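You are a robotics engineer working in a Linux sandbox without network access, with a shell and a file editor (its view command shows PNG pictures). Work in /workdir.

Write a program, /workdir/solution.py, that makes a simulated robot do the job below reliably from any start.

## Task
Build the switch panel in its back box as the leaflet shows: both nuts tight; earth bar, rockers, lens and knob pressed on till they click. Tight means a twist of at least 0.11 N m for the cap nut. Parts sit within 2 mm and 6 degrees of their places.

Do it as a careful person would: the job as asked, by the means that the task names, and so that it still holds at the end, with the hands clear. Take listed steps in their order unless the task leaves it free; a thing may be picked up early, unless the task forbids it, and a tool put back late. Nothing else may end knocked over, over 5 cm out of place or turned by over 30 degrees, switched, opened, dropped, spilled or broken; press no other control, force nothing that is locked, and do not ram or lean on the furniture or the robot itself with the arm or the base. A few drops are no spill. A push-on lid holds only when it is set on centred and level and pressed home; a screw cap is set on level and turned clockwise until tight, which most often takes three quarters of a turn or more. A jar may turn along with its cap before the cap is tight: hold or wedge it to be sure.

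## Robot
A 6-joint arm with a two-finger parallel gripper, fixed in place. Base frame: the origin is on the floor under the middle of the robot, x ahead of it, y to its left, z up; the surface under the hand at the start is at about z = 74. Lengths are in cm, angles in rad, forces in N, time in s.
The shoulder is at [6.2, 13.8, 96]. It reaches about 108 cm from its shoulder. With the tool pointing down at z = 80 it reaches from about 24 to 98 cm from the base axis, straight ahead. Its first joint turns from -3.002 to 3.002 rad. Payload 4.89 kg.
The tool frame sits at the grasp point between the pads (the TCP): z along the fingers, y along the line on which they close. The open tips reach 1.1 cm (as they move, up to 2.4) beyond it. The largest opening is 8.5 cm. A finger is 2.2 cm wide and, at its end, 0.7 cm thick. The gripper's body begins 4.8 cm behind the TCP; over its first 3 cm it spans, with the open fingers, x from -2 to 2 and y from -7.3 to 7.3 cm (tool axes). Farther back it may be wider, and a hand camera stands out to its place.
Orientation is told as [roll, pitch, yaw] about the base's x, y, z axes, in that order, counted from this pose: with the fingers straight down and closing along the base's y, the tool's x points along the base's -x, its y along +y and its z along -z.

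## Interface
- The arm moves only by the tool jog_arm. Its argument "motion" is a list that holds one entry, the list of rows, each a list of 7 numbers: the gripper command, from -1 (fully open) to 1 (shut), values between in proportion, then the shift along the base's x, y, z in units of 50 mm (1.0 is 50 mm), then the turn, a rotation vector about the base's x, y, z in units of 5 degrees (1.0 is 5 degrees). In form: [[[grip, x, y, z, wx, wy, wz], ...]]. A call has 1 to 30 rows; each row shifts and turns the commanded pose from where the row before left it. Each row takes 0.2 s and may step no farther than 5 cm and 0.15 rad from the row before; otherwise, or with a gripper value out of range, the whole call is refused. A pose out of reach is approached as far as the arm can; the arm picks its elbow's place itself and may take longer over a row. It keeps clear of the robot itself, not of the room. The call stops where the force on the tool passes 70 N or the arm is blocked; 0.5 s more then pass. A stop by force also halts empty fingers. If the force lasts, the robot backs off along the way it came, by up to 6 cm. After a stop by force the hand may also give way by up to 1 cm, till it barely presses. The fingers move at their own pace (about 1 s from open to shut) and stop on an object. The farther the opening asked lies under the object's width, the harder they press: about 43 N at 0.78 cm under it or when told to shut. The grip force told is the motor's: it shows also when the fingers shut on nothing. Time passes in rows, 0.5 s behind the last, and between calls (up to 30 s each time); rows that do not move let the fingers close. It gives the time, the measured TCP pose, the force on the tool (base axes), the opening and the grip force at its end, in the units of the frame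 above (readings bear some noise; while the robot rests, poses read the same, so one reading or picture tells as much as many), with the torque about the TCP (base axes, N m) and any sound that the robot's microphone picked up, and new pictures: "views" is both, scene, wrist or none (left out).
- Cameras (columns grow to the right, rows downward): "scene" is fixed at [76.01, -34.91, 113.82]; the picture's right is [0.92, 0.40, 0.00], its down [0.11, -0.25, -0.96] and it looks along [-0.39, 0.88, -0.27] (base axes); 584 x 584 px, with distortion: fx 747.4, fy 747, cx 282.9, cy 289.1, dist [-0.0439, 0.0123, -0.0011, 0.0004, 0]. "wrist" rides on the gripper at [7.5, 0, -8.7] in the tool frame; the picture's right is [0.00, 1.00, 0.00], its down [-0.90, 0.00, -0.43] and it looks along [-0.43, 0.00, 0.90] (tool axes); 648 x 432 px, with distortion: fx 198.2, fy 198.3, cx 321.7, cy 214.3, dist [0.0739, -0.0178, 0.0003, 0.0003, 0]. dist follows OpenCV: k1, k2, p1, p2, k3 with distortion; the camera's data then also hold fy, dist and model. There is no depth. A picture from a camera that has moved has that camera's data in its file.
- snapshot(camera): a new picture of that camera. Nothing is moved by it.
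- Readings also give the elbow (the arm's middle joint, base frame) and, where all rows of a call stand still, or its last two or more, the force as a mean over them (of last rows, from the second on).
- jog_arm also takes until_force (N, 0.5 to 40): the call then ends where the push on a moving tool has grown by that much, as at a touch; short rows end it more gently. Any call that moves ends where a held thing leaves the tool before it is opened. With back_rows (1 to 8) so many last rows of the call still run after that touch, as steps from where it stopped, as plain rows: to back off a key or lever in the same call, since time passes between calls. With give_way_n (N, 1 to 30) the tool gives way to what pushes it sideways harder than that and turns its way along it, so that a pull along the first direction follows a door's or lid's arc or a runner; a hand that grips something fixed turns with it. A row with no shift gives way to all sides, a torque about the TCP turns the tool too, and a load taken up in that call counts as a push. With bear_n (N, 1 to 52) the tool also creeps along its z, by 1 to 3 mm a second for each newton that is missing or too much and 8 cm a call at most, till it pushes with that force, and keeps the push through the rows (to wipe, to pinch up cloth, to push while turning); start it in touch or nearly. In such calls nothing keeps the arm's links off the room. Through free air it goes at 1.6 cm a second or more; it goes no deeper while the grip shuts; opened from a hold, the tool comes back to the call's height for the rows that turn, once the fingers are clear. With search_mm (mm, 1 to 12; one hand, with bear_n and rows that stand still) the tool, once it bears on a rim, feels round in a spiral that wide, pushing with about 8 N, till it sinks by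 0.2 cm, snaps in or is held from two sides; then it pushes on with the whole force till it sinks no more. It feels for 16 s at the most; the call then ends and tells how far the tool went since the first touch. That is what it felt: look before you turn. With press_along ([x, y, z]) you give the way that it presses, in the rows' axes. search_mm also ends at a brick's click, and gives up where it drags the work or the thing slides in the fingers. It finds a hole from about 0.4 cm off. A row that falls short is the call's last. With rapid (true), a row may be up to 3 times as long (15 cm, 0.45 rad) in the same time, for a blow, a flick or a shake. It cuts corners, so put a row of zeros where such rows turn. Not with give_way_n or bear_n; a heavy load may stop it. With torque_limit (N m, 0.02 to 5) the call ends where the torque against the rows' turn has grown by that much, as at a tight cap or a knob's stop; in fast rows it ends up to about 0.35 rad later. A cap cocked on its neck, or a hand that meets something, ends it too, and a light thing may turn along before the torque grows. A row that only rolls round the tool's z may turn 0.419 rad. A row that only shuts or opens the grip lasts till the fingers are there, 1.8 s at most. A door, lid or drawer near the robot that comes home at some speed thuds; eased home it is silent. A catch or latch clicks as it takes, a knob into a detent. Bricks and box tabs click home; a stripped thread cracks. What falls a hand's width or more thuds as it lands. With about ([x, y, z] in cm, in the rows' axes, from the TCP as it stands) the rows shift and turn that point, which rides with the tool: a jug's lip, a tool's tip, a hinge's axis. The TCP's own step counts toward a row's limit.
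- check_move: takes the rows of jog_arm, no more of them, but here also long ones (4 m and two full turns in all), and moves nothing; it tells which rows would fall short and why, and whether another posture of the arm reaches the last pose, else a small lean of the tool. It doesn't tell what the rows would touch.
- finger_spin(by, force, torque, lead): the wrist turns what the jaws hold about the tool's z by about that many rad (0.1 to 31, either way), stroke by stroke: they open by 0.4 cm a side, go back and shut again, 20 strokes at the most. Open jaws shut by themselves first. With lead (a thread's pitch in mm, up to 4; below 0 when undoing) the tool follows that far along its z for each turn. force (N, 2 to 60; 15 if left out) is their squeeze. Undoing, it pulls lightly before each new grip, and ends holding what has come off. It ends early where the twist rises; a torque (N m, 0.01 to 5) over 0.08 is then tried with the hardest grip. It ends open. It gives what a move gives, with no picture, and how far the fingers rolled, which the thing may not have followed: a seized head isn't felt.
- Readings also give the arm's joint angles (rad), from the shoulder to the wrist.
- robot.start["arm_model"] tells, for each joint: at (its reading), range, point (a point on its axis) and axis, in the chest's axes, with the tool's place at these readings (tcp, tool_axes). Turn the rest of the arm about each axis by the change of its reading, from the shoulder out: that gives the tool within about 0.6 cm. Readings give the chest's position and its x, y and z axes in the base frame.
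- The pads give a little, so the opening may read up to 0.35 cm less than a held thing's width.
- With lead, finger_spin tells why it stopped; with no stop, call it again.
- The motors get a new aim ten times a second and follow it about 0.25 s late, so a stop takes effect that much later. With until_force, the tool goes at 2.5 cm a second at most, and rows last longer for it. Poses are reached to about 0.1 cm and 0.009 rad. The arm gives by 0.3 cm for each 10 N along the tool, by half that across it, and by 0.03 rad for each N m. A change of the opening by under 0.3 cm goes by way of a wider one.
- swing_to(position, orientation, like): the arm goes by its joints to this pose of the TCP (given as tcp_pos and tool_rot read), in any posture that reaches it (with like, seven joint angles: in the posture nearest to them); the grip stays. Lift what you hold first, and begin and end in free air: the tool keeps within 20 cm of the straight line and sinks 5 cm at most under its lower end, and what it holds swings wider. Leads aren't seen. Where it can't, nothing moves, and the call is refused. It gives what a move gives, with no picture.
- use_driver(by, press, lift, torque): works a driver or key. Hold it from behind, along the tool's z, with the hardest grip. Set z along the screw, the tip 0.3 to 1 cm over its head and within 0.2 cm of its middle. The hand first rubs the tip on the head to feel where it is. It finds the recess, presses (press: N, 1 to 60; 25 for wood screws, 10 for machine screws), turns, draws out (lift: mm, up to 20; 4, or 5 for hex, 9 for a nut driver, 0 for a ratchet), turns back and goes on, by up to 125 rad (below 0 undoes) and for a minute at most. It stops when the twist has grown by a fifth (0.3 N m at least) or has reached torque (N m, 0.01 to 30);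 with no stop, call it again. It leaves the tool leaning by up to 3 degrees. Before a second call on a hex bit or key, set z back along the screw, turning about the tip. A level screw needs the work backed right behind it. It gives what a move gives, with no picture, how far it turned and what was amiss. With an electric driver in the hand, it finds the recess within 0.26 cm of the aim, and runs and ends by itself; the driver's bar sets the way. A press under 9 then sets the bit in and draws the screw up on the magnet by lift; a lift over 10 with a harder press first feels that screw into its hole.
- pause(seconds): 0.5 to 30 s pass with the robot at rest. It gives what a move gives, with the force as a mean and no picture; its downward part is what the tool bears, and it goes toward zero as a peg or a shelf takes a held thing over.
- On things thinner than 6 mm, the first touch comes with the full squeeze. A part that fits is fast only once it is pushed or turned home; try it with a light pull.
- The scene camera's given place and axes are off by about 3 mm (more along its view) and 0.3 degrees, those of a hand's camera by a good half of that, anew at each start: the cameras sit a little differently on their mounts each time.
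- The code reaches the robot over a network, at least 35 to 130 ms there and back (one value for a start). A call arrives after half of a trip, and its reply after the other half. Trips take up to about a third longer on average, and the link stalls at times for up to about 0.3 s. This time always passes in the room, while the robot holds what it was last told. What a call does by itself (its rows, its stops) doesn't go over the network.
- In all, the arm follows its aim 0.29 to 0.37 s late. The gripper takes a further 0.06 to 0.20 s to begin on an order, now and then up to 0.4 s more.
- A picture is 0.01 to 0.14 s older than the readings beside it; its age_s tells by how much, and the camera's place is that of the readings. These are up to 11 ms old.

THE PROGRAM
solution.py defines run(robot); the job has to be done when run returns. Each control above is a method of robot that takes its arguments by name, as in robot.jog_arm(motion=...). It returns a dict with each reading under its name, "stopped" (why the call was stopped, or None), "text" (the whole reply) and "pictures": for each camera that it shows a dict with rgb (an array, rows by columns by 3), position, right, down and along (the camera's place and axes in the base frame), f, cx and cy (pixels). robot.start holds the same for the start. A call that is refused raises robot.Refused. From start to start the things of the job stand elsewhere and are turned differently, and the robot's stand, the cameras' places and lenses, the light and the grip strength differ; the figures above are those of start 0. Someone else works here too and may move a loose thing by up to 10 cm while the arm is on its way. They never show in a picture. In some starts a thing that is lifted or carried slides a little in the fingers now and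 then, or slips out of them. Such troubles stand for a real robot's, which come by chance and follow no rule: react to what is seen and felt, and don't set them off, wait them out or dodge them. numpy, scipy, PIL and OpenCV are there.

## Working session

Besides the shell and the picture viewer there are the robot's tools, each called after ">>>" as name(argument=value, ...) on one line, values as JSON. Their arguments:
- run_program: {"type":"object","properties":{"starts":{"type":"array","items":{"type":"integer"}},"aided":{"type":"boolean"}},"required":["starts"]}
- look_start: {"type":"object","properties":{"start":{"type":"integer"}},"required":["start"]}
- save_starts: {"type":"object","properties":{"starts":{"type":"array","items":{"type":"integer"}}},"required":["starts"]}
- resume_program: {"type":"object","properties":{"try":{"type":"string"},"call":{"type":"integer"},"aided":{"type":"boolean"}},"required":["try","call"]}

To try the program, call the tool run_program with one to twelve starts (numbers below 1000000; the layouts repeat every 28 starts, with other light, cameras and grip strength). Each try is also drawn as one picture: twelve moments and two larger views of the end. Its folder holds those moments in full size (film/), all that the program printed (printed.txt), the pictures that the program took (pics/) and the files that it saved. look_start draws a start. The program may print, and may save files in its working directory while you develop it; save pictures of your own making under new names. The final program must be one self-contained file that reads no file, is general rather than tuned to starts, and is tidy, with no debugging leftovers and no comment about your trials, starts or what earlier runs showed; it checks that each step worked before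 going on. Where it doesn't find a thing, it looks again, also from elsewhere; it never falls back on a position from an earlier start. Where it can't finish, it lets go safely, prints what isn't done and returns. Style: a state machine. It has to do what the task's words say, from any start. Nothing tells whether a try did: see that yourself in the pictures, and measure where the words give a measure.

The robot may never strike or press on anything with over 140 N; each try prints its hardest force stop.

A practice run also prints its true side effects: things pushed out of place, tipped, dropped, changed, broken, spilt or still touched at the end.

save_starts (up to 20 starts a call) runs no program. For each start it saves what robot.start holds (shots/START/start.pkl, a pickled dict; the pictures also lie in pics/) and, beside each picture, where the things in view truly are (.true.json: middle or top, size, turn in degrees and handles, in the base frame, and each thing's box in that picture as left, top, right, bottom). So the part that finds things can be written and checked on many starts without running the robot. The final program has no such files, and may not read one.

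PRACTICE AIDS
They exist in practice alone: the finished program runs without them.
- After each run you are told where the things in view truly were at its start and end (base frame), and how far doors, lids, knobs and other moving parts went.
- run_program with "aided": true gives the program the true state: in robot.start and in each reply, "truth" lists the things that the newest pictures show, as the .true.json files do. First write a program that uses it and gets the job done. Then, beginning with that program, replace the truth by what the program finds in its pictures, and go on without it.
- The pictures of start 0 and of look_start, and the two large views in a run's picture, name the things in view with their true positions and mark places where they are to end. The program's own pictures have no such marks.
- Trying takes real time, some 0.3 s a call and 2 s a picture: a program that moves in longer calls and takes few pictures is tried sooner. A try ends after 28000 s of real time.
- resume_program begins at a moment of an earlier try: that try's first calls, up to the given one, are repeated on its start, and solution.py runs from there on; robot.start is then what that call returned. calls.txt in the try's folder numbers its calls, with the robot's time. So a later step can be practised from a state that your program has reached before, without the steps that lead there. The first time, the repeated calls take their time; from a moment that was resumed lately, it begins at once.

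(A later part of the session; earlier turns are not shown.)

```bash
cd /workdir && sed -n 1000,1460p final.py
```

```text
    return pose if pose[:2, 1] @ pose[:2, 3] > 0 else pose @ flat(0, 0, 0, np.pi)


# ---------------------------------------------------------------- room to move

WALL = 99.0


class Bench:
    """The bench around the box: where its top is, and how high other things stand on and by it."""
    HALF = np.array([64.0, 44.0])
    COARSE, FINE = 0.4, 0.1

    def __init__(self, box, views, things, barred):
        self.back = inverse(box)
        self.barred = barred        # tool poses that the arm did not get to
        chart = Chart(box, *self.HALF, self.COARSE)
        top = np.max([chart.colour([view], ('bench',), 0.0, things)[0] for view in views], 0) > 0.5
        under = self._stamp(np.zeros(top.shape, np.float32), self.COARSE, things, 0.9, whole=True) > 0
        top = cv2.morphologyEx((top | under).astype(np.uint8), cv2.MORPH_OPEN, np.ones((3, 3), np.uint8))
        top = cv2.morphologyEx(top, cv2.MORPH_CLOSE, np.ones((3, 3), np.uint8))
        labels = cv2.connectedComponents(top, connectivity=4)[1]
        self.top = labels == np.bincount(labels[top > 0]).argmax()
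        whole = cv2.morphologyEx(self.top.astype(np.uint8), cv2.MORPH_CLOSE, np.ones((25, 25)))
        self.whole = cv2.blur(whole.astype(np.float32), (5, 5))     # with what stands on it, fading at its edges
        self.inside = cv2.distanceTransform(self.top.astype(np.uint8), cv2.DIST_L2, 3) * self.COARSE

        wall = self.top.sum(0) * self.COARSE < 10
        self.front = chart.y[np.median(self.top.argmax(0)[~wall]).astype(int), 0]
        self.ends = chart.x[0, ~wall][[0, -1]]

        # What breaks the top is a low thing, unless it joins what stands at the back: then it is the
        # foot of a board that leans back, such as the leaflet. Where there is no top at all is a wall.
        behind_edge = np.logical_or.accumulate(self.top & (chart.y > self.front))
        labels = cv2.connectedComponents((behind_edge & ~self.top).astype(np.uint8))[1]
        board = np.logical_or.accumulate(np.isin(labels, labels[-1]) & (labels > 0))
        heights = np.where(board, 1.9 * self.COARSE * board.cumsum(0), 3.0 * (labels > 0)).astype(np.float32)
        heights = cv2.dilate(cv2.morphologyEx(heights, cv2.MORPH_CLOSE, np.ones((1, 15))), np.ones((1, 3)))
        heights[np.flatnonzero(self.top.sum(1) * self.COARSE > 6)[-1] - 1:] = WALL
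        heights[:, np.convolve(wall, np.ones(7), 'same') > 0] = WALL
        # Things may stand out from a wall in front of the bench, where no picture shows it.
        heights[(chart.y < self.front - 5) & (np.convolve(wall, np.ones(41), 'same') > 0)] = WALL
        self.fixed = cv2.resize(heights, None, fx=4, fy=4, interpolation=cv2.INTER_NEAREST)

    def _cells(self, points, cell):
        return (apply(self.back, points)[..., :2] + self.HALF) / cell

    def _stamp(self, heights, cell, things, margin, whole=False):
        slabs = []
        for thing in things:
            for low, high in [thing.kind.shape.extent()] if whole else thing.kind.shape.bounds():
                points = apply(thing.pose, corners(low - margin, high + margin))
                slabs.append((points[:, 2].max() - margin - TABLE, points))
        for height, points in slabs:
            cells = cv2.convexHull(self._cells(points, cell).round().astype(np.int32))[:, 0]
            (left, top), (right, bottom) = cells.min(0).clip(0), cells.max(0) + 1
            window = heights[top:bottom, left:right]
            if window.size:
                np.maximum(window, cv2.fillConvexPoly(np.zeros_like(window), cells - (left, top), height), out=window)
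        return heights

    def heights(self, things, margin):
        """The map of heights with these things on it, each grown sideways by the margin."""
        return self._stamp(self.fixed.copy(), self.FINE, things, margin)

    def _read(self, image, points, cell):
        cells = self._cells(points, cell).round().astype(int).clip(0, np.array(image.shape[::-1]) - 1)
        return image[cells[..., 1], cells[..., 0]]

    def overlap(self, heights, points):
        """By how much points would have to rise to clear the map."""
        return (self._read(heights, points, self.FINE) + TABLE - points[:, 2]).max()

    def above(self, things, points):
        """Which of the points lie over the free top, and higher than these things."""
        heights = self._read(self.heights(things, 0.1), points, self.FINE)
        return (self.room(points) > 0.5) & (points[..., 2] > TABLE + heights)

    def perches(self, things, spot, radius):
        """Where near a spot the middle of a ball can rest on these things, no higher than on a stud."""
        points = Chart(flat(*spot[:2, 3], TABLE), 6, 6, 0.15).points(0)
        heights = self._read(self._stamp(0 * self.fixed, self.FINE, things, 0.0), points, self.FINE)
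        square = radius ** 2 - ((0.16 * np.mgrid[-5:6, -5:6]) ** 2).sum(0)
        points[..., 2] += ndimage.grey_dilation(heights, footprint=square > 0, structure=np.sqrt(square.clip(0)))
        return points[(heights > 0.5) & (points[..., 2] < TABLE + NUT.entry + radius + 0.1)]

    def room(self, points):
        """How far each point is from the nearest edge of the free top."""
        return self._read(self.inside, points, self.COARSE)

    def chart(self, *extent):
        """A chart for seeking things on the bench alone."""
        chart = Chart(*extent)
        chart.allowed = self._read(self.whole, chart.points(0), self.COARSE) > 0.1
        return chart

    def mark(self, view):
        ground = view.ground()
        view.floor = np.uint8(apply(self.back, ground)[..., 1] < self.front + 0.3)
        view.beyond = np.uint8(self._read(self.whole, ground, self.COARSE) < 0.7)
        return view

    def allows(self, tool, rise, spare):
        """Whether the arm can take a tool pose, and rise from it."""
        return (reachable(tool, spare) and reachable(raised(tool, rise), spare) and not
                any(apart(tool, bar) < 4 and np.linalg.norm(turn_between(tool, bar)) < 0.4 for bar in self.barred))

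    def route(self, start, goal, points, things, gap, floor, hub):
        """Tool poses that rise and pass over everything by the gap, until they are over the goal; or None."""
        heights = self.heights(things, 1.2)
        heights = np.where(heights < WALL, heights, cv2.erode(heights, np.ones((11, 11))))
        if apart(start, goal) > 2:      # a loose part may have been moved into the way
            heights = np.maximum(heights, floor)
        keep, take = start[:3, :3], goal[:3, :3]
        detours = [frame(goal[:3, 3], keep)], [frame(start[:3, 3], take)], [frame(hub, keep), frame(hub, take)]
        for stops in ([], *detours):
            path = [start]
            for stop in stops + [goal]:
                path += way(path[-1], stop)
            lifts = np.array([max(0.0, self.overlap(heights, with_wrist(pose, points)) + gap) for pose in path])
            order = np.arange(len(path))
            lifts = (lifts - 1.2 * (abs(order - order[:, None]) - 1).clip(0)).max(1)
            path = [raised(pose, lift) for pose, lift in zip(path, lifts)]
            if lifts.max() < 16 and all(reachable(pose, -0.4) for pose in path):
                return way(start, path[0], 1.0) + path[:1] + path
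        return None


class Use(Enum):
    FIT = auto()
    MOVE = auto()
    RIGHT = auto()


@dataclass
class Hold:
    """A way to hold a part: a point on it, the turn of the fingers from its y, their height and their tilt."""
    use: Use
    width: float
    tips: float
    x: float = 0.0
    y: float = 0.0
    yaw: float = 0.0
    tilt: float = 0.0
    slack: float = 0.0      # by how much the part may turn out to be narrower

    @property
    def least(self):
        return round(max(0.0, self.width - self.slack), 1)

    def tool(self, part):
        pose = tool_pose((self.x, self.y, self.tips + 1.1 * abs(np.sin(self.tilt))), self.yaw, self.tilt)
        pose[:3, 3] += pose[:3, 2] * (np.array([0.4, 0.4, 0.0]) - tip_length(self.width))
        return part @ pose


def useful_holds(kind):
    """Holds from which an upright part can be fitted, or a lying one turned toward upright."""
    yaws = np.arange(24) * np.pi / 12 if kind.round else (0.0, np.pi)
    if kind.vague:
        return []
    if not kind.lean:
        return [Hold(Use.FIT, kind.width, kind.tips, yaw=yaw) for yaw in yaws]
    swing, tips = kind.lean - kind.righted.lean, max(0.15, kind.height / 2 - 1.1)
    return [Hold(Use.RIGHT, kind.width, tips, yaw=side + flip, tilt=share * swing)
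            for side in (yaws if kind.period == np.pi else (0.0,)) for flip, share in ((0, -0.55), (np.pi, 0.45))]


def moving_holds(kind, tilt):
    """Holds that are good enough to move a part to a better place."""
    slack = 1.6 if kind.vague else 0.9 if kind.lean else 0.0
    if kind.round:
        spots = [(kind.width, 0.2, aside * np.cos(yaw), aside * np.sin(yaw), yaw)
                 for yaw in np.arange(12) * np.pi / 12 for aside in (0, -0.5, 0.5)]
    elif kind.upright in (GRID, COVER):
        end = 2.84 if kind.upright is COVER else 3.08       # from the opening to the plate's end
        spots = [(kind.width, x, 0, 0) for x in (0, -3, 3, -6, 6)]
        spots += [(end, side * (kind.face[0] - end / 2), 0, np.pi / 2) for side in (-1, 1)]
        if kind.upright is COVER:
            spots += [(0.9, x, y, 0) for x in (0, -4, 4) for y in (-2.44, 2.44)]
        levels, slack = ((0.15, 0.3), 0.6) if kind.vague else ((0.15,), 0.0)
        spots = [(width, tips, *rest) for tips in levels for width, *rest in spots if abs(tilt) < 0.3]
    else:
        half_x, half_y, height = kind.face
        if kind.vague:
            levels, yaws = np.unique((kind.tips + np.arange(-1.4, 0.3, 0.4)).clip(0.15)), (0, -0.25, 0.25)
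        else:
            levels, yaws = [2.15 if height > 3 and not kind.lean else 0.2], (0,)
        spots = [spot for tips, yaw, share in product(levels, yaws, (0, -0.6, 0.6)) for spot in (
            (kind.width, tips, share * half_x, 0, yaw), (2 * half_x, tips, 0, share * half_y, yaw + np.pi / 2))]
    return [Hold(Use.MOVE, round(width, 1), tips, x, y, yaw + flip, tilt, slack)
            for width, tips, x, y, yaw in spots for flip in (0, np.pi) if width < OPEN - 0.2]


def cramped_holds(kind, tilt):
    """Holds from any side and far off the middle, for a part with little room. It may turn as the fingers shut."""
    sides, levels, holds = 2 * np.array(kind.face[:2]), (0.2, 0.55, 0.9) if kind.vague else (0.2, 0.55), []
    asides = (0, -0.4, 0.4, -0.7, 0.7) + ((-1.1, 1.1) if sides.max() > 3 else ())
    for tips, yaw, aside in product(levels, np.arange(24) * np.pi / 12, asides):
        shares = np.abs([np.sin(yaw), np.cos(yaw)])
        width = kind.width if kind.round else round(sides @ shares, 1)
        slack = 0.4 if kind.round else 0.9 + max(0.0, width - sides[shares.argmax()])
        holds.append(Hold(Use.MOVE, width, tips, aside * np.cos(yaw), aside * np.sin(yaw), yaw, tilt, slack))
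    return [hold for hold in holds if hold.width < OPEN - 0.2]


def hover_height(kind, hold):
    return max(2.5, kind.face[2] + 2.2 - hold.tips)


def choose_hold(bench, part, others, holds, margins, spare=0.0):
    """The hold with the most room around it and the opening to go down with, or None."""
    def cost(hold, tool):
        askew = 0.0 if part.kind.round else abs(wrap(hold.yaw, np.pi / 2))
        high = 8 * hold.tips + 25 * max(0.0, hold.tips - part.kind.tips) if part.kind.vague else 0.0
        return abs(posture(tool)[2]) + 4 * np.hypot(hold.x, hold.y) + 12 * askew + high

    tools = [(hold, hold.tool(part.pose)) for hold in holds]
    tools = sorted(((hold, tool) for hold, tool in tools if bench.allows(tool, hover_height(part.kind, hold), spare)),
                   key=lambda pair: cost(*pair))
    for margin in margins if tools else ():
        heights = bench.heights(others, margin)
        for play in (1.6, 0.8):
            for hold, tool in tools:
                opening = round(min(hold.width + play, OPEN), 1)
                if bench.overlap(heights, with_wrist(tool, hand_points(hold.least, hold.width, opening))) < -0.05:
                    return hold, opening
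    return None


def choose_moving_hold(bench, part, others, cramped=False):
    cramped = cramped or part.kind.round and part.kind.vague        # a nut by its stud
    holds_of, spaces = (cramped_holds, [(0.15,)]) if cramped else (moving_holds, [(1.0, 0.5), (0.2,)])
    for margins, tilt in product(spaces, (0.0, 0.26, 0.52, 0.78)):
        holds = holds_of(part.kind, tilt) + (holds_of(part.kind, -tilt) if tilt else [])
        choice = choose_hold(bench, part, others, holds, margins, spare=0.5)
        if choice:
            return choice
    return None


def parking_place(bench, part, tool, width, others, shunned):
    """The nearest free pose on the bench for the held part from which it can be taken up again to some use."""
    grip = inverse(part.pose) @ tool
    outline = skin(part.kind.shape.bounds(), 0.6)
    later = part.kind.upright if part.kind.vague else part.kind
    hand, holds = hand_points(width, round(width + 1.2, 1)), useful_holds(later)
    grip = raised(grip, max(0.0, -apply(grip, hand)[:, 2].min()) + 0.3)     # the fingers may touch down first
    level = flat(*part.pose[:2, 3], TABLE, heading(tool) - heading(grip))
    steps = sorted(product(np.arange(-44, 45, 2.0), repeat=2), key=lambda step: np.hypot(*step))
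    for space, edge, useful in ((2.5, 7.0, True), (1.0, 4.0, True), (0.8, 0.0, False)):
        heights = bench.heights(others, space + part.kind.vague)
        for step, yaw in product(steps, np.array([0, 1, -1, 2, -2, 3, -3, 4]) * np.pi / 4):
            place = flat(*step) @ level @ flat(0, 0, 0, yaw)
            if (apply(bench.back, place[:3, 3])[1] > bench.front + edge
                    and bench.room(apply(place, outline)).min() > space + 1
                    and bench.overlap(heights, apply(place, outline)) < 0.05
                    and all(apart(place, thing.pose) > 7 + thing.kind.face[0] + part.kind.face[0] for thing in shunned)
                    and bench.allows(place @ grip, 5, 3)
                    and bench.overlap(heights, with_wrist(place @ grip, hand)) < 0
                    and (not useful or choose_hold(bench, Thing(later, place), others, holds, (1.0,), 3))):
                return place
    return None


# ---------------------------------------------------------------- the arm

SHUT = 0.0


def capped(vector, limit):
    return vector * min(1.0, limit / (np.linalg.norm(vector) + 1e-12))


class Arm:
    """The arm's rows shift its commanded pose, which is followed here as the aim."""

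    def __init__(self, robot):
        self.robot = robot
        self.mount, self.tint = np.eye(4), None
        self.clicks = 0
        self._take(robot.start)
        self.aim, self.opening = self.pose, OPEN

    def _take(self, reply):
        self.reply = reply
        self.pose = frame(reply['tcp_pos'], Rotation.from_euler('xyz', reply['tool_rot']).as_matrix() @ HAND_DOWN)
        self.width = reply['width']
        self.clicks += any(line.startswith('heard') and ('snap' in line or 'click' in line)
                           for line in reply['text'].splitlines())

    def _check_aim(self):
        """At rest the commanded pose lies within the arm's resolution of the measured one."""
        shift, twist = self.aim[:3, 3] - self.pose[:3, 3], turn_between(self.pose, self.aim)
        self.aim = frame(self.pose[:3, 3] + np.r_[capped(shift[:2], 0.07), capped(shift[2:], 0.07)],
                         turn(capped(twist, 0.007)) @ self.pose[:3, :3])

    def follow(self, poses, rest=3, **options):
        """Goes through the poses and rests; tells whether it got there without a stop."""
        grip = 1 - 2 * self.opening / OPEN
        poses = poses + (poses[-1:] or [self.aim]) * rest
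        for first in range(0, len(poses), 30):
            ends = poses[first:first + 30]
            rows = [[grip, *(end[:3, 3] - start[:3, 3]) / 5, *np.degrees(turn_between(start, end)) / 5]
                    for start, end in zip([self.aim] + ends, ends)]
            self._take(self.robot.jog_arm(motion=[np.array(rows).tolist()], **options))
            self.aim = self.pose if self.reply['stopped'] else ends[-1]
            if self.reply['stopped']:
                if 'left the tool' in self.reply['stopped']:
                    self.grip(self.opening)     # the width tells nothing until the fingers are at rest
                return False
        if rest:
            self._check_aim()
        return True

    def move(self, goal, stride=2.5, **options):
        return self.follow(way(self.aim, goal, stride), **options)

    def rise(self, height):
        return self.move(raised(self.aim, height), 1.0)

    def grip(self, opening):
        self.opening = min(opening, OPEN)
        self.follow([], rest=4)

    def settle(self, goal):
        """Takes out what is left of the way to a pose; tells whether nothing stopped it."""
        for _ in range(3):
            if np.linalg.norm(goal[:3, 3] - self.aim[:3, 3]) + 4 * np.linalg.norm(turn_between(self.aim, goal)) < 0.02:
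                break
            if not self.move(goal, 0.6):
                return False
        return True

    def feel(self, goal, force, stride):
        """Goes slowly to a pose; tells whether it touched something on the way."""
        return not self.move(goal, stride, rest=0, until_force=force)

    def press(self, force, **options):
        self.follow([], rest=8, bear_n=force, press_along=[0, 0, -1], **options)

    def ease(self):
        """Takes the push off the tool."""
        push = self.reply['ft_force'][2]
        if push > 2:
            self.rise(0.03 * (push - 1))

    def spin(self, angle, torque, lead):
        """Turns what the fingers hold; returns the twist that ended it, or 0."""
        self._take(self.robot.finger_spin(by=angle, force=25, torque=torque, lead=lead))
        self.aim, self.opening = self.pose, min(self.width, OPEN)
        reason = self.reply['stopped'] or ''
        slipped = re.search(r'at about (\S+) N m', reason)
        return torque if 'torque asked for' in reason else float(slipped.group(1)) if slipped else 0.0

    def look(self):
        picture = self.robot.snapshot(camera='wrist')['pictures']['wrist']
        return View(picture, self.pose, self.width, self.mount, self.tint)

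# ---------------------------------------------------------------- the job

class State(Enum):
    LOCATE = auto()
    SURVEY = auto()
    CHOOSE = auto()
    APPROACH = auto()
    SEARCH = auto()
    EXAMINE = auto()
    GRASP = auto()
    PARK = auto()
    CARRY = auto()
    INSERT = auto()
    TIGHTEN = auto()
    RELEASE = auto()
    WITHDRAW = auto()
    GIVE_UP = auto()
    DONE = auto()


GOOD_SCORE = 0.3        # of an upright part's top face
FAIR_SCORE = 0.17       # of a close-up
CLEAR_SCORE = 0.35      # of a close-up that can show nothing else
# How often a state may come round within one step of the leaflet.
PATIENCE = {State.SURVEY: 4, State.CHOOSE: 36, State.SEARCH: 10, State.GRASP: 16, State.PARK: 12, State.TIGHTEN: 4}


class Job:
    def __init__(self, robot):
        self.robot, self.arm = robot, Arm(robot)
        self.steps = [(kind, slot) for kind in LEAFLET for slot in kind.slots]
        self.box = self.bench = None
        self.loose, self.fitted = [], []
        self.part = self.hold = self.opening = None
        self.shunned = []       # parts that the one in work is moved away from
        self.held = None        # the part's pose in the tool frame
        self.barred = []
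        self.misses = 0         # looks and grasps that failed in a row
        self.calibrated = False
        self.tries = Counter()

    def run(self):
        state = State.LOCATE
        while state is not State.DONE:
            self.tries[state] += 1
            if self.tries[state] > PATIENCE.get(state, np.inf):
                state = State.GIVE_UP
            try:
                state = getattr(self, state.name.lower())()
            except self.robot.Refused as refusal:
                print(f'A move was refused: {refusal}')
                state = State.DONE if state is State.GIVE_UP else State.GIVE_UP
        left = ', '.join(kind.name for kind, _ in self.steps)
        print(f'Not fitted: {left}.' if left else 'The panel is built.')

    # ------------------------------------------------------------ helpers

    def around(self):
        """Everything known, except the part in work."""
        return [thing for thing in [self.box] + self.fitted + self.loose if thing is not self.part]

    def over_box(self, x, y, z, yaw=0.0, tilt=0.0):
        """A tool pose in the box's frame; with no yaw the camera is on the robot's side."""
        return tool_pose(apply(self.box.pose, (x, y, z)), heading(self.box.pose) + np.pi / 2 + yaw, tilt)

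    def place(self, height):
        """The pose of the part in work at its place, with its underside at a height."""
        return self.box.pose @ flat(self.steps[0][1], 0, height)

    def over_place(self, pose, reach):
        return apart(pose, self.place(0)) < reach

    def travel(self, goal, opening=None):
        """Goes to a pose over everything on the way, with the fingers no wider than need be."""
        arm = self.arm
        opening = arm.opening if opening is None else opening
        arm.opening = min(arm.opening, opening)
        if self.held is None:
            points, gap = hand_points(round(arm.opening, 1)), 2.0
        else:
            part = apply(self.held, skin(self.part.kind.shape.bounds(), 0.6))
            points, gap = np.vstack([hand_points(self.hold.width), part]), 1.0
        hub = apply(self.box.pose, (0, -12, 12))
        floor = max([0.0] + [thing.top for thing in self.loose if thing is not self.part or self.held is None])
        path = self.bench.route(arm.aim, goal, points, self.around(), gap, floor, hub)
        arrived = path is not None and arm.follow(path, rest=1) and arm.move(goal, 0.5, until_force=8)
        if arrived and opening > arm.opening:
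            arm.grip(opening)
        return arrived

    def look(self):
        return self.bench.mark(self.arm.look())

    def look_from(self, x, y, z, yaw=0.0, tilt=0.0):
        """A picture from a pose over the bench, or from as near to it as there is room and reach."""
        heights, hand = self.bench.heights(self.around(), 1.0), hand_points(SHUT, OPEN / 2, OPEN)
        for share in np.linspace(1, 0, 25):
            pose = self.over_box(x * share, y * share - 12 * (1 - share), z, yaw, tilt)
            lift = max(0.0, self.bench.overlap(heights, with_wrist(pose, hand)) + 1.0)
            if lift < 6 and reachable(raised(pose, lift), 1.5):
                self.travel(raised(pose, lift), OPEN)
                break
```

```bash
cd /workdir && sed -n 1460,1920p final.py
```

```text
                break
        return self.look()

    def look_around(self, height, back, offset=0.0):
        """Pictures of the part in work from four sides."""
        spot = inverse(self.box.pose) @ self.part.pose
        x, y = spot[:2, 3]
        yaws = sorted(heading(spot) + offset + np.arange(4) * np.pi / 2,
                      key=lambda yaw: posture(self.over_box(x, y, height, yaw))[2])
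        return [self.look_from(x + back * np.sin(yaw), y - back * np.cos(yaw), height, yaw) for yaw in yaws]

    def holding(self):
        return self.arm.width > 0.4

    def as_gripped(self):
        return -0.4 < self.arm.width - self.hold.width < 0.25

    def shut(self):
        """Shuts the fingers; tells whether they have met the part."""
        if self.hold.slack:
            self.arm.grip(self.hold.least)
            if self.arm.width < self.hold.least + 0.2:
                return False
        self.arm.grip(SHUT)
        if self.hold.slack:
            self.hold.width = round(self.arm.width, 1)
        return self.holding() and self.as_gripped()

    def sight(self, view, reach):
        """The part in work as a picture shows it, where it was or, if upright, within reach of there; else None."""
        kind, pose, others = self.part.kind, self.part.pose, self.around()
        if self.part.astray:
            return self.part
        if kind.lean:
            closeup = Closeup(kind, pose, [view], others)
            seen = closeup.fit(kind, pose) if closeup.views else self.part
            return seen if seen.score > FAIR_SCORE / 2 else None
        found = [refit(kind, start, [view], others) for start in [pose] + match_outline(kind, pose, [view], others)]
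        if max(thing.score for thing in found) < 0.55:
            found += find(kind, [view], self.bench.chart(pose, reach, reach, 0.15), others, 3)
        there, support = fit_edges(kind.shape, pose, [view], kind.freedom, others=others)
        found.append(Thing(kind, there, min(support, 0.7) - 0.28))      # its edges alone, where the colours fail
        best = max(found, key=lambda thing: thing.score - 0.01 * apart(thing.pose, pose))
        return best if best.score > GOOD_SCORE else None

    def strays(self, kind, views, chart):
        """Parts of a kind on the free bench, however they lie, best first."""
        known = self.around()
        found = [Closeup(kind, spot, best_views(views, Thing(kind, spot)), known, 2.5).recognise()
                 for spot, _ in top_guesses(kind, views, chart, known, 4)]
        found = [thing for thing in found if thing and thing.score > FAIR_SCORE * 0.7]
        return sorted(found, key=lambda thing: -thing.score)

    def fallen(self, kind, views, again):
        """The part in work, however and on whatever it lies; or None. Sought again, less will do to tell a nut."""
        on_cover = kind is NUT and self.steps[0][0] is NUT
        middles = self.bench.perches([self.box] + self.fitted, self.part.pose, NUT.width / 2) if on_cover else ()
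        nut = perched_nut(views, middles, self.around(), 0.43 if again else 0.48) if len(middles) else None
        if nut and self.over_place(nut.pose, 0.55):
            return Thing(NUT, self.place(NUT.unpressed))
        return nut or lump(kind, views, self.part.pose, self.around(), self.bench)

    def mistaken(self, seen, views):
        """Whether what seems to be the part is a neighbour of its colour, knocked there; then they change places."""
        kind = seen.kind.upright
        rivals = [thing for thing in self.loose if thing.kind.rests and thing.kind.upright is not kind
                  and thing.kind.colours == kind.colours and apart(thing.pose, seen.pose) < 12]
        for rival in sorted(rivals, key=lambda thing: apart(thing.pose, seen.pose)):
            others = [thing for thing in self.around() if thing is not rival]
            there = Closeup(rival.kind, seen.pose, views, others, 1.0).recognise()
            if there and there.score > max(seen.score + 0.08, CLEAR_SCORE) and apart(there.pose, seen.pose) < 0.6:
                self.part.pose = flat(*rival.pose[:2, 3], TABLE)
                rival.kind, rival.pose, rival.score = there.kind, there.pose, there.score
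                return True
        return False

    def stayed(self, seen):
        """Takes over the part's pose as seen; tells whether that is where it was thought to be."""
        before, yaw = self.part.pose, turned(self.part, seen)
        self.part.pose = frame(seen.pose[:3, 3], turn(UP * yaw) @ before[:3, :3])
        if apart(before, seen.pose) > 1.5 and seen.kind.rests:
            self.part.sure = False
        return apart(before, seen.pose) < 0.45 and abs(yaw) < 0.1

    # ------------------------------------------------------------ states

    def locate(self):
        """Finds the box with the fixed camera, or by turning the hand camera round the base."""
        arm = self.arm
        scene = View(self.robot.snapshot(camera='scene')['pictures']['scene'])
        guesses = [facing_robot(pose) for pose, _ in box_guesses(scene, flat(55, 0, TABLE), 55, 100)[:1]]
        for guess in guesses + [flat(70 * np.cos(a), 70 * np.sin(a), TABLE, a - np.pi / 2) for a in (0, 0.7, -0.7)]:
            self.box = Thing(BOX, guess)
            lookout = next((pose for pose in (self.over_box(0, -back, 30) for back in range(8, 60, 2))
                            if reachable(pose, 2)), arm.pose)
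            arm.move(lookout, 3.5)
            view = arm.look()
            for pose, _ in box_guesses(view, guess, 36, 30):
                pose, support = fit_edges(BOX.shape, facing_robot(pose), [view], reaches=(0.8, 0.5, 0.3, 0.2, 0.1))
                if support > 0.55:
                    self.box.pose = pose
                    self.bench = Bench(pose, [view], [self.box], self.barred)
                    self.overview, arm.tint = view, view.tint
                    return State.SURVEY
        print('The back box was not found.')
        return State.GIVE_UP

    def survey(self):
        """Looks over the whole bench and lists the loose parts. The first time, it also measures the box."""
        shift = 5 * (self.tries[State.SURVEY] - 1)
        self.part = None
        views = [self.look_from(x, y, 22, tilt=tilt) for x, y, tilt in (
            (-26, -20, 0), (shift, -20, 0), (26 + shift, -20, 0), (26, 4, 0.25), (-shift, 4, 0.25), (-26, 4, 0.25))]
        if not self.calibrated:
            close = [self.look_from(x, y, 9.5, yaw, tilt) for x, y, yaw, tilt in (
                (-3, 0, np.pi / 2, 0), (0, 3, 0, 0), (0, 0, 0, 0.5), (3, 0, -np.pi / 2, 0))]
            reaches = (0.8, 0.8, 0.6, 0.6, 0.45, 0.4, 0.3, 0.2, 0.12) + (0.06,) * 4
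            self.box.pose, support = fit_edges(BOX.shape, self.box.pose, views + close + [self.overview],
                                               reaches=reaches, calibrate=True)
            if support < 0.6:
                return State.SURVEY
            self.arm.mount, self.calibrated = inverse(views[0].given) @ views[0].pose, True
        bench = Bench(self.box.pose, views, [self.box], self.barred)
        views = [bench.mark(view) for view in views]
        chart = bench.chart(self.box.pose @ flat(np.mean(bench.ends), bench.front + 24), np.ptp(bench.ends) / 2, 28)
        earlier, self.loose = self.loose, []
        for group, kind in product([views] + [[view] for view in views], PLAINEST_FIRST):
            if self.missing(kind):
                found = find(kind, group, chart, self.around(), self.missing(kind) + 3)
                self.loose += [thing for thing in found[:self.missing(kind)] if thing.score > GOOD_SCORE]
        for thing in self.loose if earlier else ():
            thing.sure = not thing.kind.rests or any(
                old.sure and old.kind is thing.kind and apart(old.pose, thing.pose) < 0.6 for old in earlier)
        for kind in PLAINEST_FIRST:
            for _ in range(self.missing(kind) if kind.rests else 0):
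                self.loose += [replace(thing, sure=False) for thing in self.strays(kind, views, chart)[:1]]
        self.bench = Bench(self.box.pose, views, self.around(), self.barred)
        return State.CHOOSE

    def missing(self, kind):
        return sum(wanted is kind for wanted, _ in self.steps) - sum(thing.kind.upright is kind for thing in self.loose)

    def choose(self):
        """Picks the part for the next step and a hold on it."""
        if not self.steps:
            return State.WITHDRAW
        kind = self.steps[0][0]
        parts = sorted((thing for thing in self.loose if thing.kind.upright is kind),
                       key=lambda thing: (thing is not self.part, -thing.score))
        parts = [thing for thing in parts if thing.astray] or parts
        if not parts:
            return State.SURVEY
        self.part = next((thing for thing in parts if not thing.sure), None)
        if self.part:
            return State.EXAMINE
        for self.part, self.shunned, choice in self.options(parts):
            if choice:
                self.hold, self.opening = choice
                return State.APPROACH if self.part.sure else State.EXAMINE
        print(f'There is no room to take the {kind.name}.')
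        self.barred.clear()
        return State.SURVEY

    def options(self, parts):
        """Holds to fit one of the parts, else to move one, else to move a neighbour that is in its way."""
        def without(*things):
            return [thing for thing in [self.box] + self.fitted + self.loose if thing not in things]

        for part in parts:
            margins = (0.2, 0.0) if part.astray else (1.0, 0.5, 0.2)
            yield part, [], choose_hold(self.bench, part, without(part), useful_holds(part.kind), margins)
        for cramped in (False, True):
            for part in parts:
                yield part, [], choose_moving_hold(self.bench, part, without(part), cramped)
            for part in parts:
                near = sorted((thing for thing in self.loose if thing is not part),
                              key=lambda thing: apart(thing.pose, part.pose))
                for count, other in enumerate(near[:4], 1):
                    if choose_moving_hold(self.bench, part, without(part, *near[:count]), cramped):
                        yield other, [part], choose_moving_hold(self.bench, other, without(other))

    def approach(self):
        """Goes over the part and looks whether it is still there."""
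        hover = raised(self.hold.tool(self.part.pose), hover_height(self.part.kind, self.hold))
        if not self.travel(hover, self.opening):
            self.barred.append(hover)
            self.arm.rise(2)
            return State.CHOOSE
        view = self.look()
        seen = self.sight(view, 12)
        if seen is None:
            self.misses += 1
            return State.GRASP if self.misses % 3 == 2 else State.SEARCH
        if not self.stayed(seen):
            return State.CHOOSE
        return State.SURVEY if not self.tries[State.SURVEY] and self.crowded(view) > 0.2 else State.GRASP

    def crowded(self, view):
        """The share of the bench under the fingers that something unknown covers."""
        pads = [block(1.1, 0.7, 0, 0, y=side * (self.opening / 2 + 0.7)) for side in (-1, 1)]
        points = apply(self.hold.tool(self.part.pose), skin(pads, 0.2) + UP * tip_length(self.opening))
        points[:, 2] = TABLE
        pixels = view.project(points)[None]
        unknown = (1 - view.colour('bench')) * (1 - view.covered_by(self.around() + [self.part], 0.3))
        return np.mean(sample(unknown, pixels)[0] * view.shows(points) * (self.bench.room(points) > 1))

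    def search(self):
        """Looks from higher up for a part that is not where it was: on other things, or on the bench.

        Every second time it looks from other sides, and takes the part as a lump even where it seems to rest plainly.
        """
        part, again = self.part, self.tries[State.SEARCH] % 2 == 0
        kind, views = part.kind.upright, self.look_around(14, 4, np.pi / 4 * again)
        found = self.fallen(kind, views, again) if part.handled else None
        strays = self.strays(kind, views, self.bench.chart(part.pose, 22, 22, 0.15)) if kind.rests else []
        if found and strays and strays[0].score > CLEAR_SCORE and apart(strays[0].pose, found.pose) > 2:
            found = None
        if not (found and (again or not kind.rests or found.pose[2, 3] > TABLE + 0.5)):
            part.kind = kind
            found = next(filter(None, strays if kind.rests else (self.sight(view, 22) for view in views)), found)
        if found is None:
            part.sure = False
            return State.SEARCH if part.handled and not again else State.SURVEY
        part.kind, part.pose, part.sure = found.kind, found.pose, found.astray or not kind.rests
        return State.CHOOSE

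    def examine(self):
        """Looks closely how a part lies."""
        part = self.part
        views = self.look_around(part.kind.height + 3.5, 2)
        seen = Closeup(part.kind, part.pose, views, self.around(), 2.0).recognise(part)
        least = FAIR_SCORE * (0.8 if self.tries[State.SEARCH] > 2 else 1)
        if seen is None or self.mistaken(seen, views) or seen.score < least:
            return State.SEARCH
        part.kind, part.pose, part.score, part.sure = seen.kind, seen.pose, seen.score, True
        return State.CHOOSE

    def grasp(self):
        """Goes down around the part, looks once more and shuts the fingers."""
        arm, tool = self.arm, self.hold.tool(self.part.pose)
        height = hover_height(self.part.kind, self.hold)
        arm.settle(raised(tool, height))
        touched, self.part.handled = arm.feel(tool, 4, 0.25), True
        if touched and self.hold.slack and arm.pose[2, 3] < tool[2, 3] + self.hold.slack / 2:
            touched = not arm.rise(0.2)
        if not touched:
            arm.follow([], rest=2)
            seen = self.sight(self.look(), 3)
            if self.stayed(seen) if seen else self.misses or self.part.kind.lean:
                if self.shut():
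                    self.held = centred(inverse(arm.pose) @ self.part.pose, self.part.kind, self.hold)
                    self.misses = 0
                    if self.hold.use is Use.RIGHT:
                        self.part.kind, self.held = righted(self.held, self.part.kind, self.hold)
                    self.part.sure = not (self.hold.slack or self.hold.use is Use.RIGHT)
                    if self.part.kind is NUT and self.over_place(self.part.pose, 0.1):
                        return State.TIGHTEN        # the thread holds it already: it would lift the box
                    return State.CARRY if self.hold.use is Use.FIT else State.PARK
                arm.grip(self.opening)
        arm.move(raised(tool, height), 1.0)
        self.misses += 1
        self.part.sure = not self.part.kind.rests
        if self.misses % 3 == 0 or self.part.astray:
            self.barred.append(tool)
        if self.part.astray:
            return State.SEARCH
        return State.SURVEY if touched and self.misses == 2 else State.CHOOSE

    def park(self):
        """Sets the held part down where it can be taken up well."""
        arm = self.arm
        self.part.pose = arm.pose @ self.held
        place = parking_place(self.bench, self.part, arm.pose, self.hold.width, self.around(), self.shunned)
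        if place is None:
            return State.GIVE_UP
        tool = place @ inverse(self.held)
        arrived = self.travel(raised(tool, 1.6))
        if not self.holding():
            return self.lost()
        if not arrived:
            self.barred.append(tool)
            return State.PARK
        arm.feel(raised(tool, -0.6 - self.hold.slack), 3, 0.12)
        self.part.pose = place
        sure = self.part.sure and self.as_gripped()
        self.let_go(1.2)
        arm.rise(hover_height(self.part.kind, self.hold))
        if self.part.kind.vague:
            self.part.kind = self.part.kind.upright
        self.part.sure = sure or not self.part.kind.rests
        return State.CHOOSE

    def let_go(self, play):
        self.arm.ease()
        self.arm.grip(max(self.hold.width, self.arm.width) + play)
        self.held = None

    def lost(self):
        """Deals with a part that has left the fingers. Right over its place it has most likely dropped into it."""
        arm, part, kind = self.arm, self.part, self.part.kind.upright
        print(f'The {kind.name} slipped out of the fingers.')
        dropped_in = self.held is not None and kind is self.steps[0][0] and self.over_place(arm.pose @ self.held, 1.5)
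        part.kind, self.held = kind, None
        arm.grip(self.opening)
        if dropped_in and kind is not NUT:      # a nut is as likely to lie beside its stud
            part.pose, part.sure = self.place(kind.unpressed), True
            return State.CHOOSE
        part.pose = flat(*arm.pose[:2, 3], TABLE)
        return State.SEARCH

    def fitting_tool(self, height):
        """The tool pose that brings the held part over its place."""
        tools = [self.place(height) @ flat(0, 0, 0, yaw - self.hold.yaw) @ inverse(self.held) for yaw in (0, np.pi)]
        return min(tools, key=lambda tool: abs(posture(tool)[2]))

    def carry(self):
        """Brings the part over its place and looks whether it has slid in the fingers."""
        arm, kind = self.arm, self.part.kind
        arrived = self.travel(self.fitting_tool(max(kind.entry, 4.2) + 1.0))
        if not self.holding():
            return self.lost()
        if arrived and self.as_gripped() and (self.tries[State.CARRY] > 3 or not self.slid(arm.look())):
            return State.INSERT
        self.part.sure = not kind.rests
        return State.PARK

    def slid(self, view):
        """Whether the part lies plainly otherwise in the fingers than it did."""
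        grip = view.tool @ self.held @ flat(0, 0, 0, self.hold.yaw)
        fits = [fit_edges(self.part.kind.shape, grip @ flat(x, 0), [view], (0,), (0.2, 0.12, 0.06, 0.06))
                for x in (0, -0.35, 0.35, -0.7, 0.7)]
        pose, support = max(fits, key=lambda fit: fit[1] - 0.25 * (apart(fit[0], grip) > 0.3))
        return apart(pose, grip) > 0.3 or support < 0.3

    def height_left(self):
        return (self.arm.pose @ self.held)[2, 3] - self.place(self.part.kind.seat)[2, 3]

    def home(self):
        """Whether the held part has clicked in, or else gone as deep as it goes; a nut, onto its thread."""
        if self.part.kind.clicks:
            return self.arm.clicks > 0
        return self.height_left() < (0.6 if self.part.kind is NUT else 0.15)

    def sagged(self):
        """Whether a part that seems to stop short is in fact home, having slid down in the fingers."""
        shape, pose, short = self.part.kind.shape, self.arm.pose @ self.held, self.height_left()
        views = [self.arm.look()]
        held, home = (fit_edges(shape, raised(pose, -drop), views, (0, 1), (0.1, 0.06, 0.06), self.around())[1]
                      for drop in (0, short))
        return short < 0.8 and home > max(held, 0.45)

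    def insert(self):
        """Lowers the part into its place and presses it home."""
        arm, kind = self.arm, self.part.kind
        arm.settle(self.fitting_tool(max(kind.entry, 4.2) + 1.0))
        arm.clicks = 0
        if not arm.feel(self.fitting_tool(kind.entry + 0.3), 3, 0.3):
            arm.feel(self.fitting_tool(kind.seat - 0.4), 3, 0.12)
        if not (self.holding() or arm.clicks):
            return self.lost()
        if kind is not NUT:
            arm.press(10 if kind.clicks else 6)
        if not self.home():
            arm.press(12, search_mm=3)
        if kind.clicks and not self.home() and self.height_left() < 0.5:
            arm.press(18)
        if kind.clicks and self.home():
            return State.RELEASE
        if not self.holding():
            return self.lost()
        if not kind.clicks and self.as_gripped() and self.over_place(arm.pose @ self.held, 0.55):
            if kind is NUT and self.height_left() < 0.72:
                return State.TIGHTEN
            if kind is not NUT and (self.home() or self.sagged()):
                return State.RELEASE
        arm.move(self.fitting_tool(max(kind.entry, 4.2) + 1.0), 0.5)
        self.part.sure = not kind.rests
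        return State.PARK

    def tighten(self):
        """Runs the nut down with the finger tips just over the modules, then feels how high it stands."""
        arm = self.arm
        arm.ease()
        for _ in range(9):
            twist = arm.spin(13, 0.15, 0.8)
            if twist >= 0.13 or not self.holding():
                break
            if arm.width < NUT.width + 0.4:
                arm.grip(NUT.width + 0.8)
            arm.settle(self.over_stud(NUT.seat + 0.85, NUT.width))
        arm.grip(NUT.width + 1.0)
        arm.move(self.over_stud(NUT.seat + NUT.height + 1.2, SHUT), 1.0)
        arm.grip(SHUT)
        home = self.over_stud(NUT.seat + NUT.height, SHUT)
        touched = arm.feel(raised(home, -0.4), 3, 0.12)
        over = arm.pose[2, 3] - home[2, 3]
        arm.rise(1.0)
        if touched and twist >= 0.13 and abs(over) < 0.15:
            return State.RELEASE
        arm.grip(NUT.width + 1.0)
        if not touched or over < -0.2:
            return self.lost()
        arm.feel(self.over_stud(NUT.seat + 0.85, NUT.width), 4, 0.25)
        return State.TIGHTEN

    def over_stud(self, tips, width):
        """The upright tool pose, turned as the hand is now, with the finger tips at a height over the stud."""
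        return tool_pose(self.place(tips + tip_length(width))[:3, 3], heading(self.arm.aim))

    def release(self):
        """Lets go. Unless the part has clicked home or been felt tight, looks whether it sits in its place."""
        arm, kind = self.arm, self.part.kind
        self.let_go(0.6 if kind is BAR else 1.0)
        arm.rise(5.5 if kind is BAR else 3.0)
        self.part.pose = self.place(kind.seat)
        fast = kind is NUT or kind.clicks
        if not (fast or self.seated(arm.look()) or self.seated(self.look_from(self.steps[0][1], 3, 13))):
            return self.lost()
        self.loose.remove(self.part)
        self.fitted.append(self.part)
        self.steps.pop(0)
        self.tries.clear()
        self.barred.clear()
        return State.CHOOSE

    def seated(self, view):
        pose, support = fit_edges(self.part.kind.shape, self.part.pose, [view], (0, 1), (0.15, 0.1, 0.06, 0.06),
                                  self.around())
        return support > 0.35 and apart(pose, self.part.pose) < 0.3

    def withdraw(self):
        self.part = None
        self.travel(self.over_box(0, -8, 18), OPEN)
        return State.DONE

    def give_up(self):
        """Sets down what is held and lifts the hand clear."""
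        arm = self.arm
        if self.held is not None:
            arm.feel(raised(arm.aim, TABLE - arm.aim[2, 3]), 3, 0.25)
            self.let_go(1.0)
        arm.rise(6.0)
        return State.DONE


def centred(held, kind, hold):
    """The pose in the tool frame that a part takes as the fingers shut on it."""
    if not kind.round:
        across = held[:3, :3] @ (-np.sin(hold.yaw), np.cos(hold.yaw), 0)
        held = frame(held[:3, 3], turn(np.cross(across, (0, 1, 0))) @ held[:3, :3])
    return frame((0, -apply(held, (hold.x, hold.y, 0))[1], 0)) @ held


def righted(held, kind, hold):
    """The kind that a lying part becomes as a hold turns it, and that one's pose in the tool frame."""
    side = flat(0, 0, 0, hold.yaw + np.pi * (hold.tilt > 0))
    return kind.righted, held @ side @ kind.shape.pose @ inverse(kind.righted.shape.pose)


def run(robot):
    Job(robot).run()
```

```bash
cd /workdir && awk 'length>120' final.py | wc -l; ls runs | tail -14; cat tmp/pr.sh; ls runs/033_238* | head; grep -n "" runs/033_238*/printed.txt | cut -c1-170 | sed -n 1,140p
```

```text
0
032_start217
032_start218
033_start236
033_start237
033_start238
033_start239
033_start240
033_start241
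033_start242
033_start243
033_start244
033_start245
033_start246
033_start247
#!/bin/bash
# pr.sh RUN FROM_PATTERN N
grep -v '^ *$' runs/$1/printed.txt | awk -v p="$2" '$0~p{f=1} f' | grep -v "^   over\|^   touch\|^   held\|^   pressed\|^   seat\|grasp -> CARRY\|slipped\|spun\|twist\|search -> CHOOSE\|carry -> \|crowded\|heard" | sed 's/examined/ex/; s/ | true tilt/ |/; s/  */ /g' | cut -c1-${4:-120} | head -${3:-60}ls: cannot access 'runs/033_238*': No such file or directory
grep: runs/033_238*/printed.txt: No such file or directory
```

```bash
cd /workdir && grep -n "no room" runs/033_start238/printed.txt; N=$(grep -n "no room" runs/033_start238/printed.txt | head -1 | cut -d: -f1); sed -n "$((N-30)),$((N+14))p" runs/033_start238/printed.txt | cut -c1-220; cat hook.py | sed -n 1,120p; ls runs/033_start238 | head -30
```

```text
52:There is no room to take the switch.
   pressed left -0.01 off [-0.05 -0.12] F[-2.6, 2.9, 3.4]
   seat [ 0.1  -0.07] 0.79
[111] t241 switch @[-31.3   1.9] fit 5.4
DROP switch
   LOST at [-24.8   1.4   5.6] from [-31.2   1.9   0. ]
The switch slipped out of the fingers.
  [123] carry -> SEARCH
   lump 0.00 [2.1 1.3 5.8] at [-24.4   1.5   0. ] yaw 198 | true tilt 0 at [-24.3   1.4   1.7] d 0.5
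  [136] search -> CHOOSE
   examined 0 0.00 moved 2.2 | true tilt 0 at [-17.   -9.4   1.7] d 20.7
  [147] examine -> SEARCH
   lump None | true tilt 0 at [-17.   -9.4   1.7] d 20.7
  [160] search -> CHOOSE
   examined 83 0.10 moved 2.4 | true tilt 0 at [-17.   -9.4   1.7] d 28.8
  [171] examine -> SEARCH
   lump None | true tilt 0 at [-17.   -9.4   1.7] d 28.8
  [181] search -> CHOOSE
   examined 180 0.90 moved 0.4 | true tilt 0 at [-17.   -9.4   1.7] d 11.7
[191] t412 switch @[-16.9  -9.4] fit 5.4
   held -0.09 0.64 left 3.05 off [-0.03 -0.03] F[-0.3, -0.4, 0.5]
   over left 3.05 off [-0.03 -0.03] F[-0.3, -0.4, 0.5]
   touch left -0.02 off [-0.09  0.05] F[0.8, -0.3, 0.5]
   pressed left -0.02 off [-0.08  0.06] F[-1.5, 0.2, 5.8]
   seat [ 0.04 -0.03] 0.72
[212] t451 switch @[-25.1 -10.1] fit 4.6
   held -0.02 0.62 left 3.03 off [-0.09 -0.08] F[0.7, -0.3, -0.9]
   over left 3.01 off [0.   0.01] F[0.1, 1.0, -1.0]
   touch left 0.01 off [ 0.07 -0.02] F[-0.3, -0.2, 0.6]
   pressed left -0.00 off [0.06 0.02] F[-0.8, -1.6, 6.8]
   seat [0.13 0.02] 0.84
There is no room to take the switch.
  [232] choose -> SURVEY
box [46.39 64.67 74.  ] -45.01 mount [-0.1  -0.31  0.2 ] [0.1 0.  0. ] [('cov', 0.98), ('lam', 0.33), ('out', 0.73), ('swi', 0.79), ('dim', 0.7), ('roc', 0.96), ('roc', 0.94), ('roc', 0.93), ('len', 0.89), ('kno', 0.76),
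  [251] survey -> CHOOSE
   examined 0 0.58 moved 0.0 | true tilt 0 at [-24.3   1.4   1.7] d 0.0
[261] t565 switch @[-24.3   1.5] fit 5.4
   held -0.08 0.66 left 3.07 off [-0.13  0.01] F[0.4, 0.6, -0.4]
   over left 3.05 off [-0.03 -0.01] F[0.5, 0.5, -0.4]
   touch left -0.01 off [ 0.01 -0.03] F[-0.5, -0.4, 0.2]
   pressed left -0.02 off [0.01 0.03] F[-0.1, 0.4, 6.4]
   seat [ 0.1  -0.02] 0.75
[281] t604 outlet @[-28.1  -3.7] fit 5.4
   held -0.07 0.83 left 2.97 off [-0.02 -0.02] F[-0.7, -0.4, -1.1]
   over left 3.06 off [-0.03  0.  ] F[0.4, 0.1, 0.0]
   touch left 1.82 off [-0.04  0.01] F[-0.3, 1.1, 0.7]


# ---- development hooks
import pickle, time, traceback
np.set_printoptions(suppress=True, linewidth=200)
LOG = []
def _d(a, b):
    d = inverse(a) @ b
    return '%s %s' % (d[:3, 3].round(2), np.degrees(Rotation.from_matrix(d[:3, :3]).as_rotvec()).round(1))
def _lie(k):
    up = next((u for u in LEAFLET if u.name == k.name), None)
    return lying(up).index(k) if up and k in lying(up) else None
class Spy:
    def __init__(s, rb): s.rb = rb; s.start = rb.start; s.Refused = rb.Refused; s.n = 0; s.truth = None
    def __getattr__(s, k):
        f = getattr(s.rb, k)
        def g(**kw):
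            r = f(**kw); s.n += 1
            if r.get('truth'): s.truth = r['truth']
            h = [l for l in r['text'].splitlines() if l.startswith('heard')]
            st = r['stopped'] if r['stopped'] and 'as much as was asked' not in r['stopped'] else ''
            if st or h: print('   [%d] %s F%s w%.2f %s' % (s.n, st.split(';')[0][:110], r['ft_force'], r['width'], h))
            return r
        return g
class Dev(Job):
    def __init__(s, robot):
        super().__init__(robot); look = s.arm.look
        def spy():
            v = look()
            LOG.append(dict(n=robot.n, state=s.now, tool=v.tool, width=v.width, mount=s.arm.mount, held=s.held, truth=robot.truth,
                            tint=s.arm.tint, lie=s.part and _lie(s.part.kind), lies=[_lie(t.kind) for t in s.around()], part=s.part and (s.part.kind.name, s.part.pose), box=s.box.pose, slot=s.steps[0][1] if s.steps else None,
                            known=[(t.kind.name, t.pose) for t in s.around()]))
            return v
        s.arm.look = spy
        for st in State:
            n = st.name.lower()
            if hasattr(s, n): setattr(s, n, s.wrap(n, getattr(s, n)))
    def wrap(s, n, f):
        def g():
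            s.now = n; r = f()
            if n == 'survey':
                print('box', s.box.pose[:3, 3].round(2), np.degrees(heading(s.box.pose)).round(2), 'mount', _d(np.eye(4), s.arm.mount), [(t.kind.name[:3], round(float(t.score), 2)) for t in s.loose])
            if n == 'choose' and r is State.APPROACH:
                h = s.hold; print('[%d] t%.0f %s @%s %s' % (s.robot.n, s.arm.reply['t'], s.part.kind.name, apply(s.bench.back, s.part.pose[:3, 3])[:2].round(1), 'fit' if h.use is Use.FIT else '%s w%.1f tilt %.2f' % (h.use.name, h.width, h.tilt)), s.opening)
            elif (n, r.name) not in (('approach', 'GRASP'), ('grasp', 'CARRY'), ('carry', 'INSERT'), ('insert', 'TIGHTEN'), ('tighten', 'RELEASE'), ('grasp', 'PARK'), ('park', 'CHOOSE'), ('choose', 'EXAMINE'), ('examine', 'CHOOSE'), ('insert', 'RELEASE'), ('release', 'CHOOSE')): print('  [%d] %s -> %s' % (s.robot.n, n, r.name))
            return r
        return g
    def note(s, word):
        if word == 'gripped': s.now = 'gripped'; s.arm.look(); return
        if s.held is None: print('   ' + word + (s.truth_line() if word.startswith('examined') else '')); return
        print('   %s left %.2f off %s F%s' % (word, s.height_left(), (inverse(s.place(0)) @ s.arm.pose @ s.held)[:2, 3].round(2), s.arm.reply['ft_force']))
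    def truth_line(s):
        n = s.part.kind.name; c = s.part.pose[:3, 3]
        T = [t for t in s.robot.truth or [] if t['name'] == {'dimmer': 'dimmer module', 'lamp': 'lamp module', 'switch': 'switch module', 'outlet': 'outlet module', 'lens': 'lamp lens', 'knob': 'dimmer knob', 'grid': 'module grid', 'cover': 'cover plate'}.get(n, n)]
        if not T: return ' no truth'
        t = min(T, key=lambda t: np.linalg.norm(t['centre'] - c)); return ' | true tilt %s at %s d %.1f' % (t['tilt'], apply(inverse(s.box.pose), t['centre']).round(1), np.linalg.norm((t['centre'] - c)[:2]))
    def crowded(s, v):
        c = super().crowded(v)
        if c > .05: print('   crowded %.2f' % c)
        return c
    def lost(s):
        t = s.arm.reply['t']; print('   LOST at', (inverse(s.box.pose) @ s.arm.pose @ (np.eye(4) if s.held is None else s.held))[:3, 3].round(1), 'from', apply(inverse(s.box.pose), s.part.pose[:3, 3]).round(1))
        return super().lost()
def run(robot):
    t = time.time(); spy = Spy(robot)
    try: globals().get('Trial', Dev)(spy).run()
    except Exception: traceback.print_exc(); print(traceback.format_exc())
    pickle.dump(LOG, open('log.pkl', 'wb'))
    print(' ' * 2400)
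    print('calls', spy.n, 'real %.0f' % (time.time() - t), 'cpu %.0f' % time.process_time())
calls.txt
film
film.png
log.pkl
pics
printed.txt
solution.py
```

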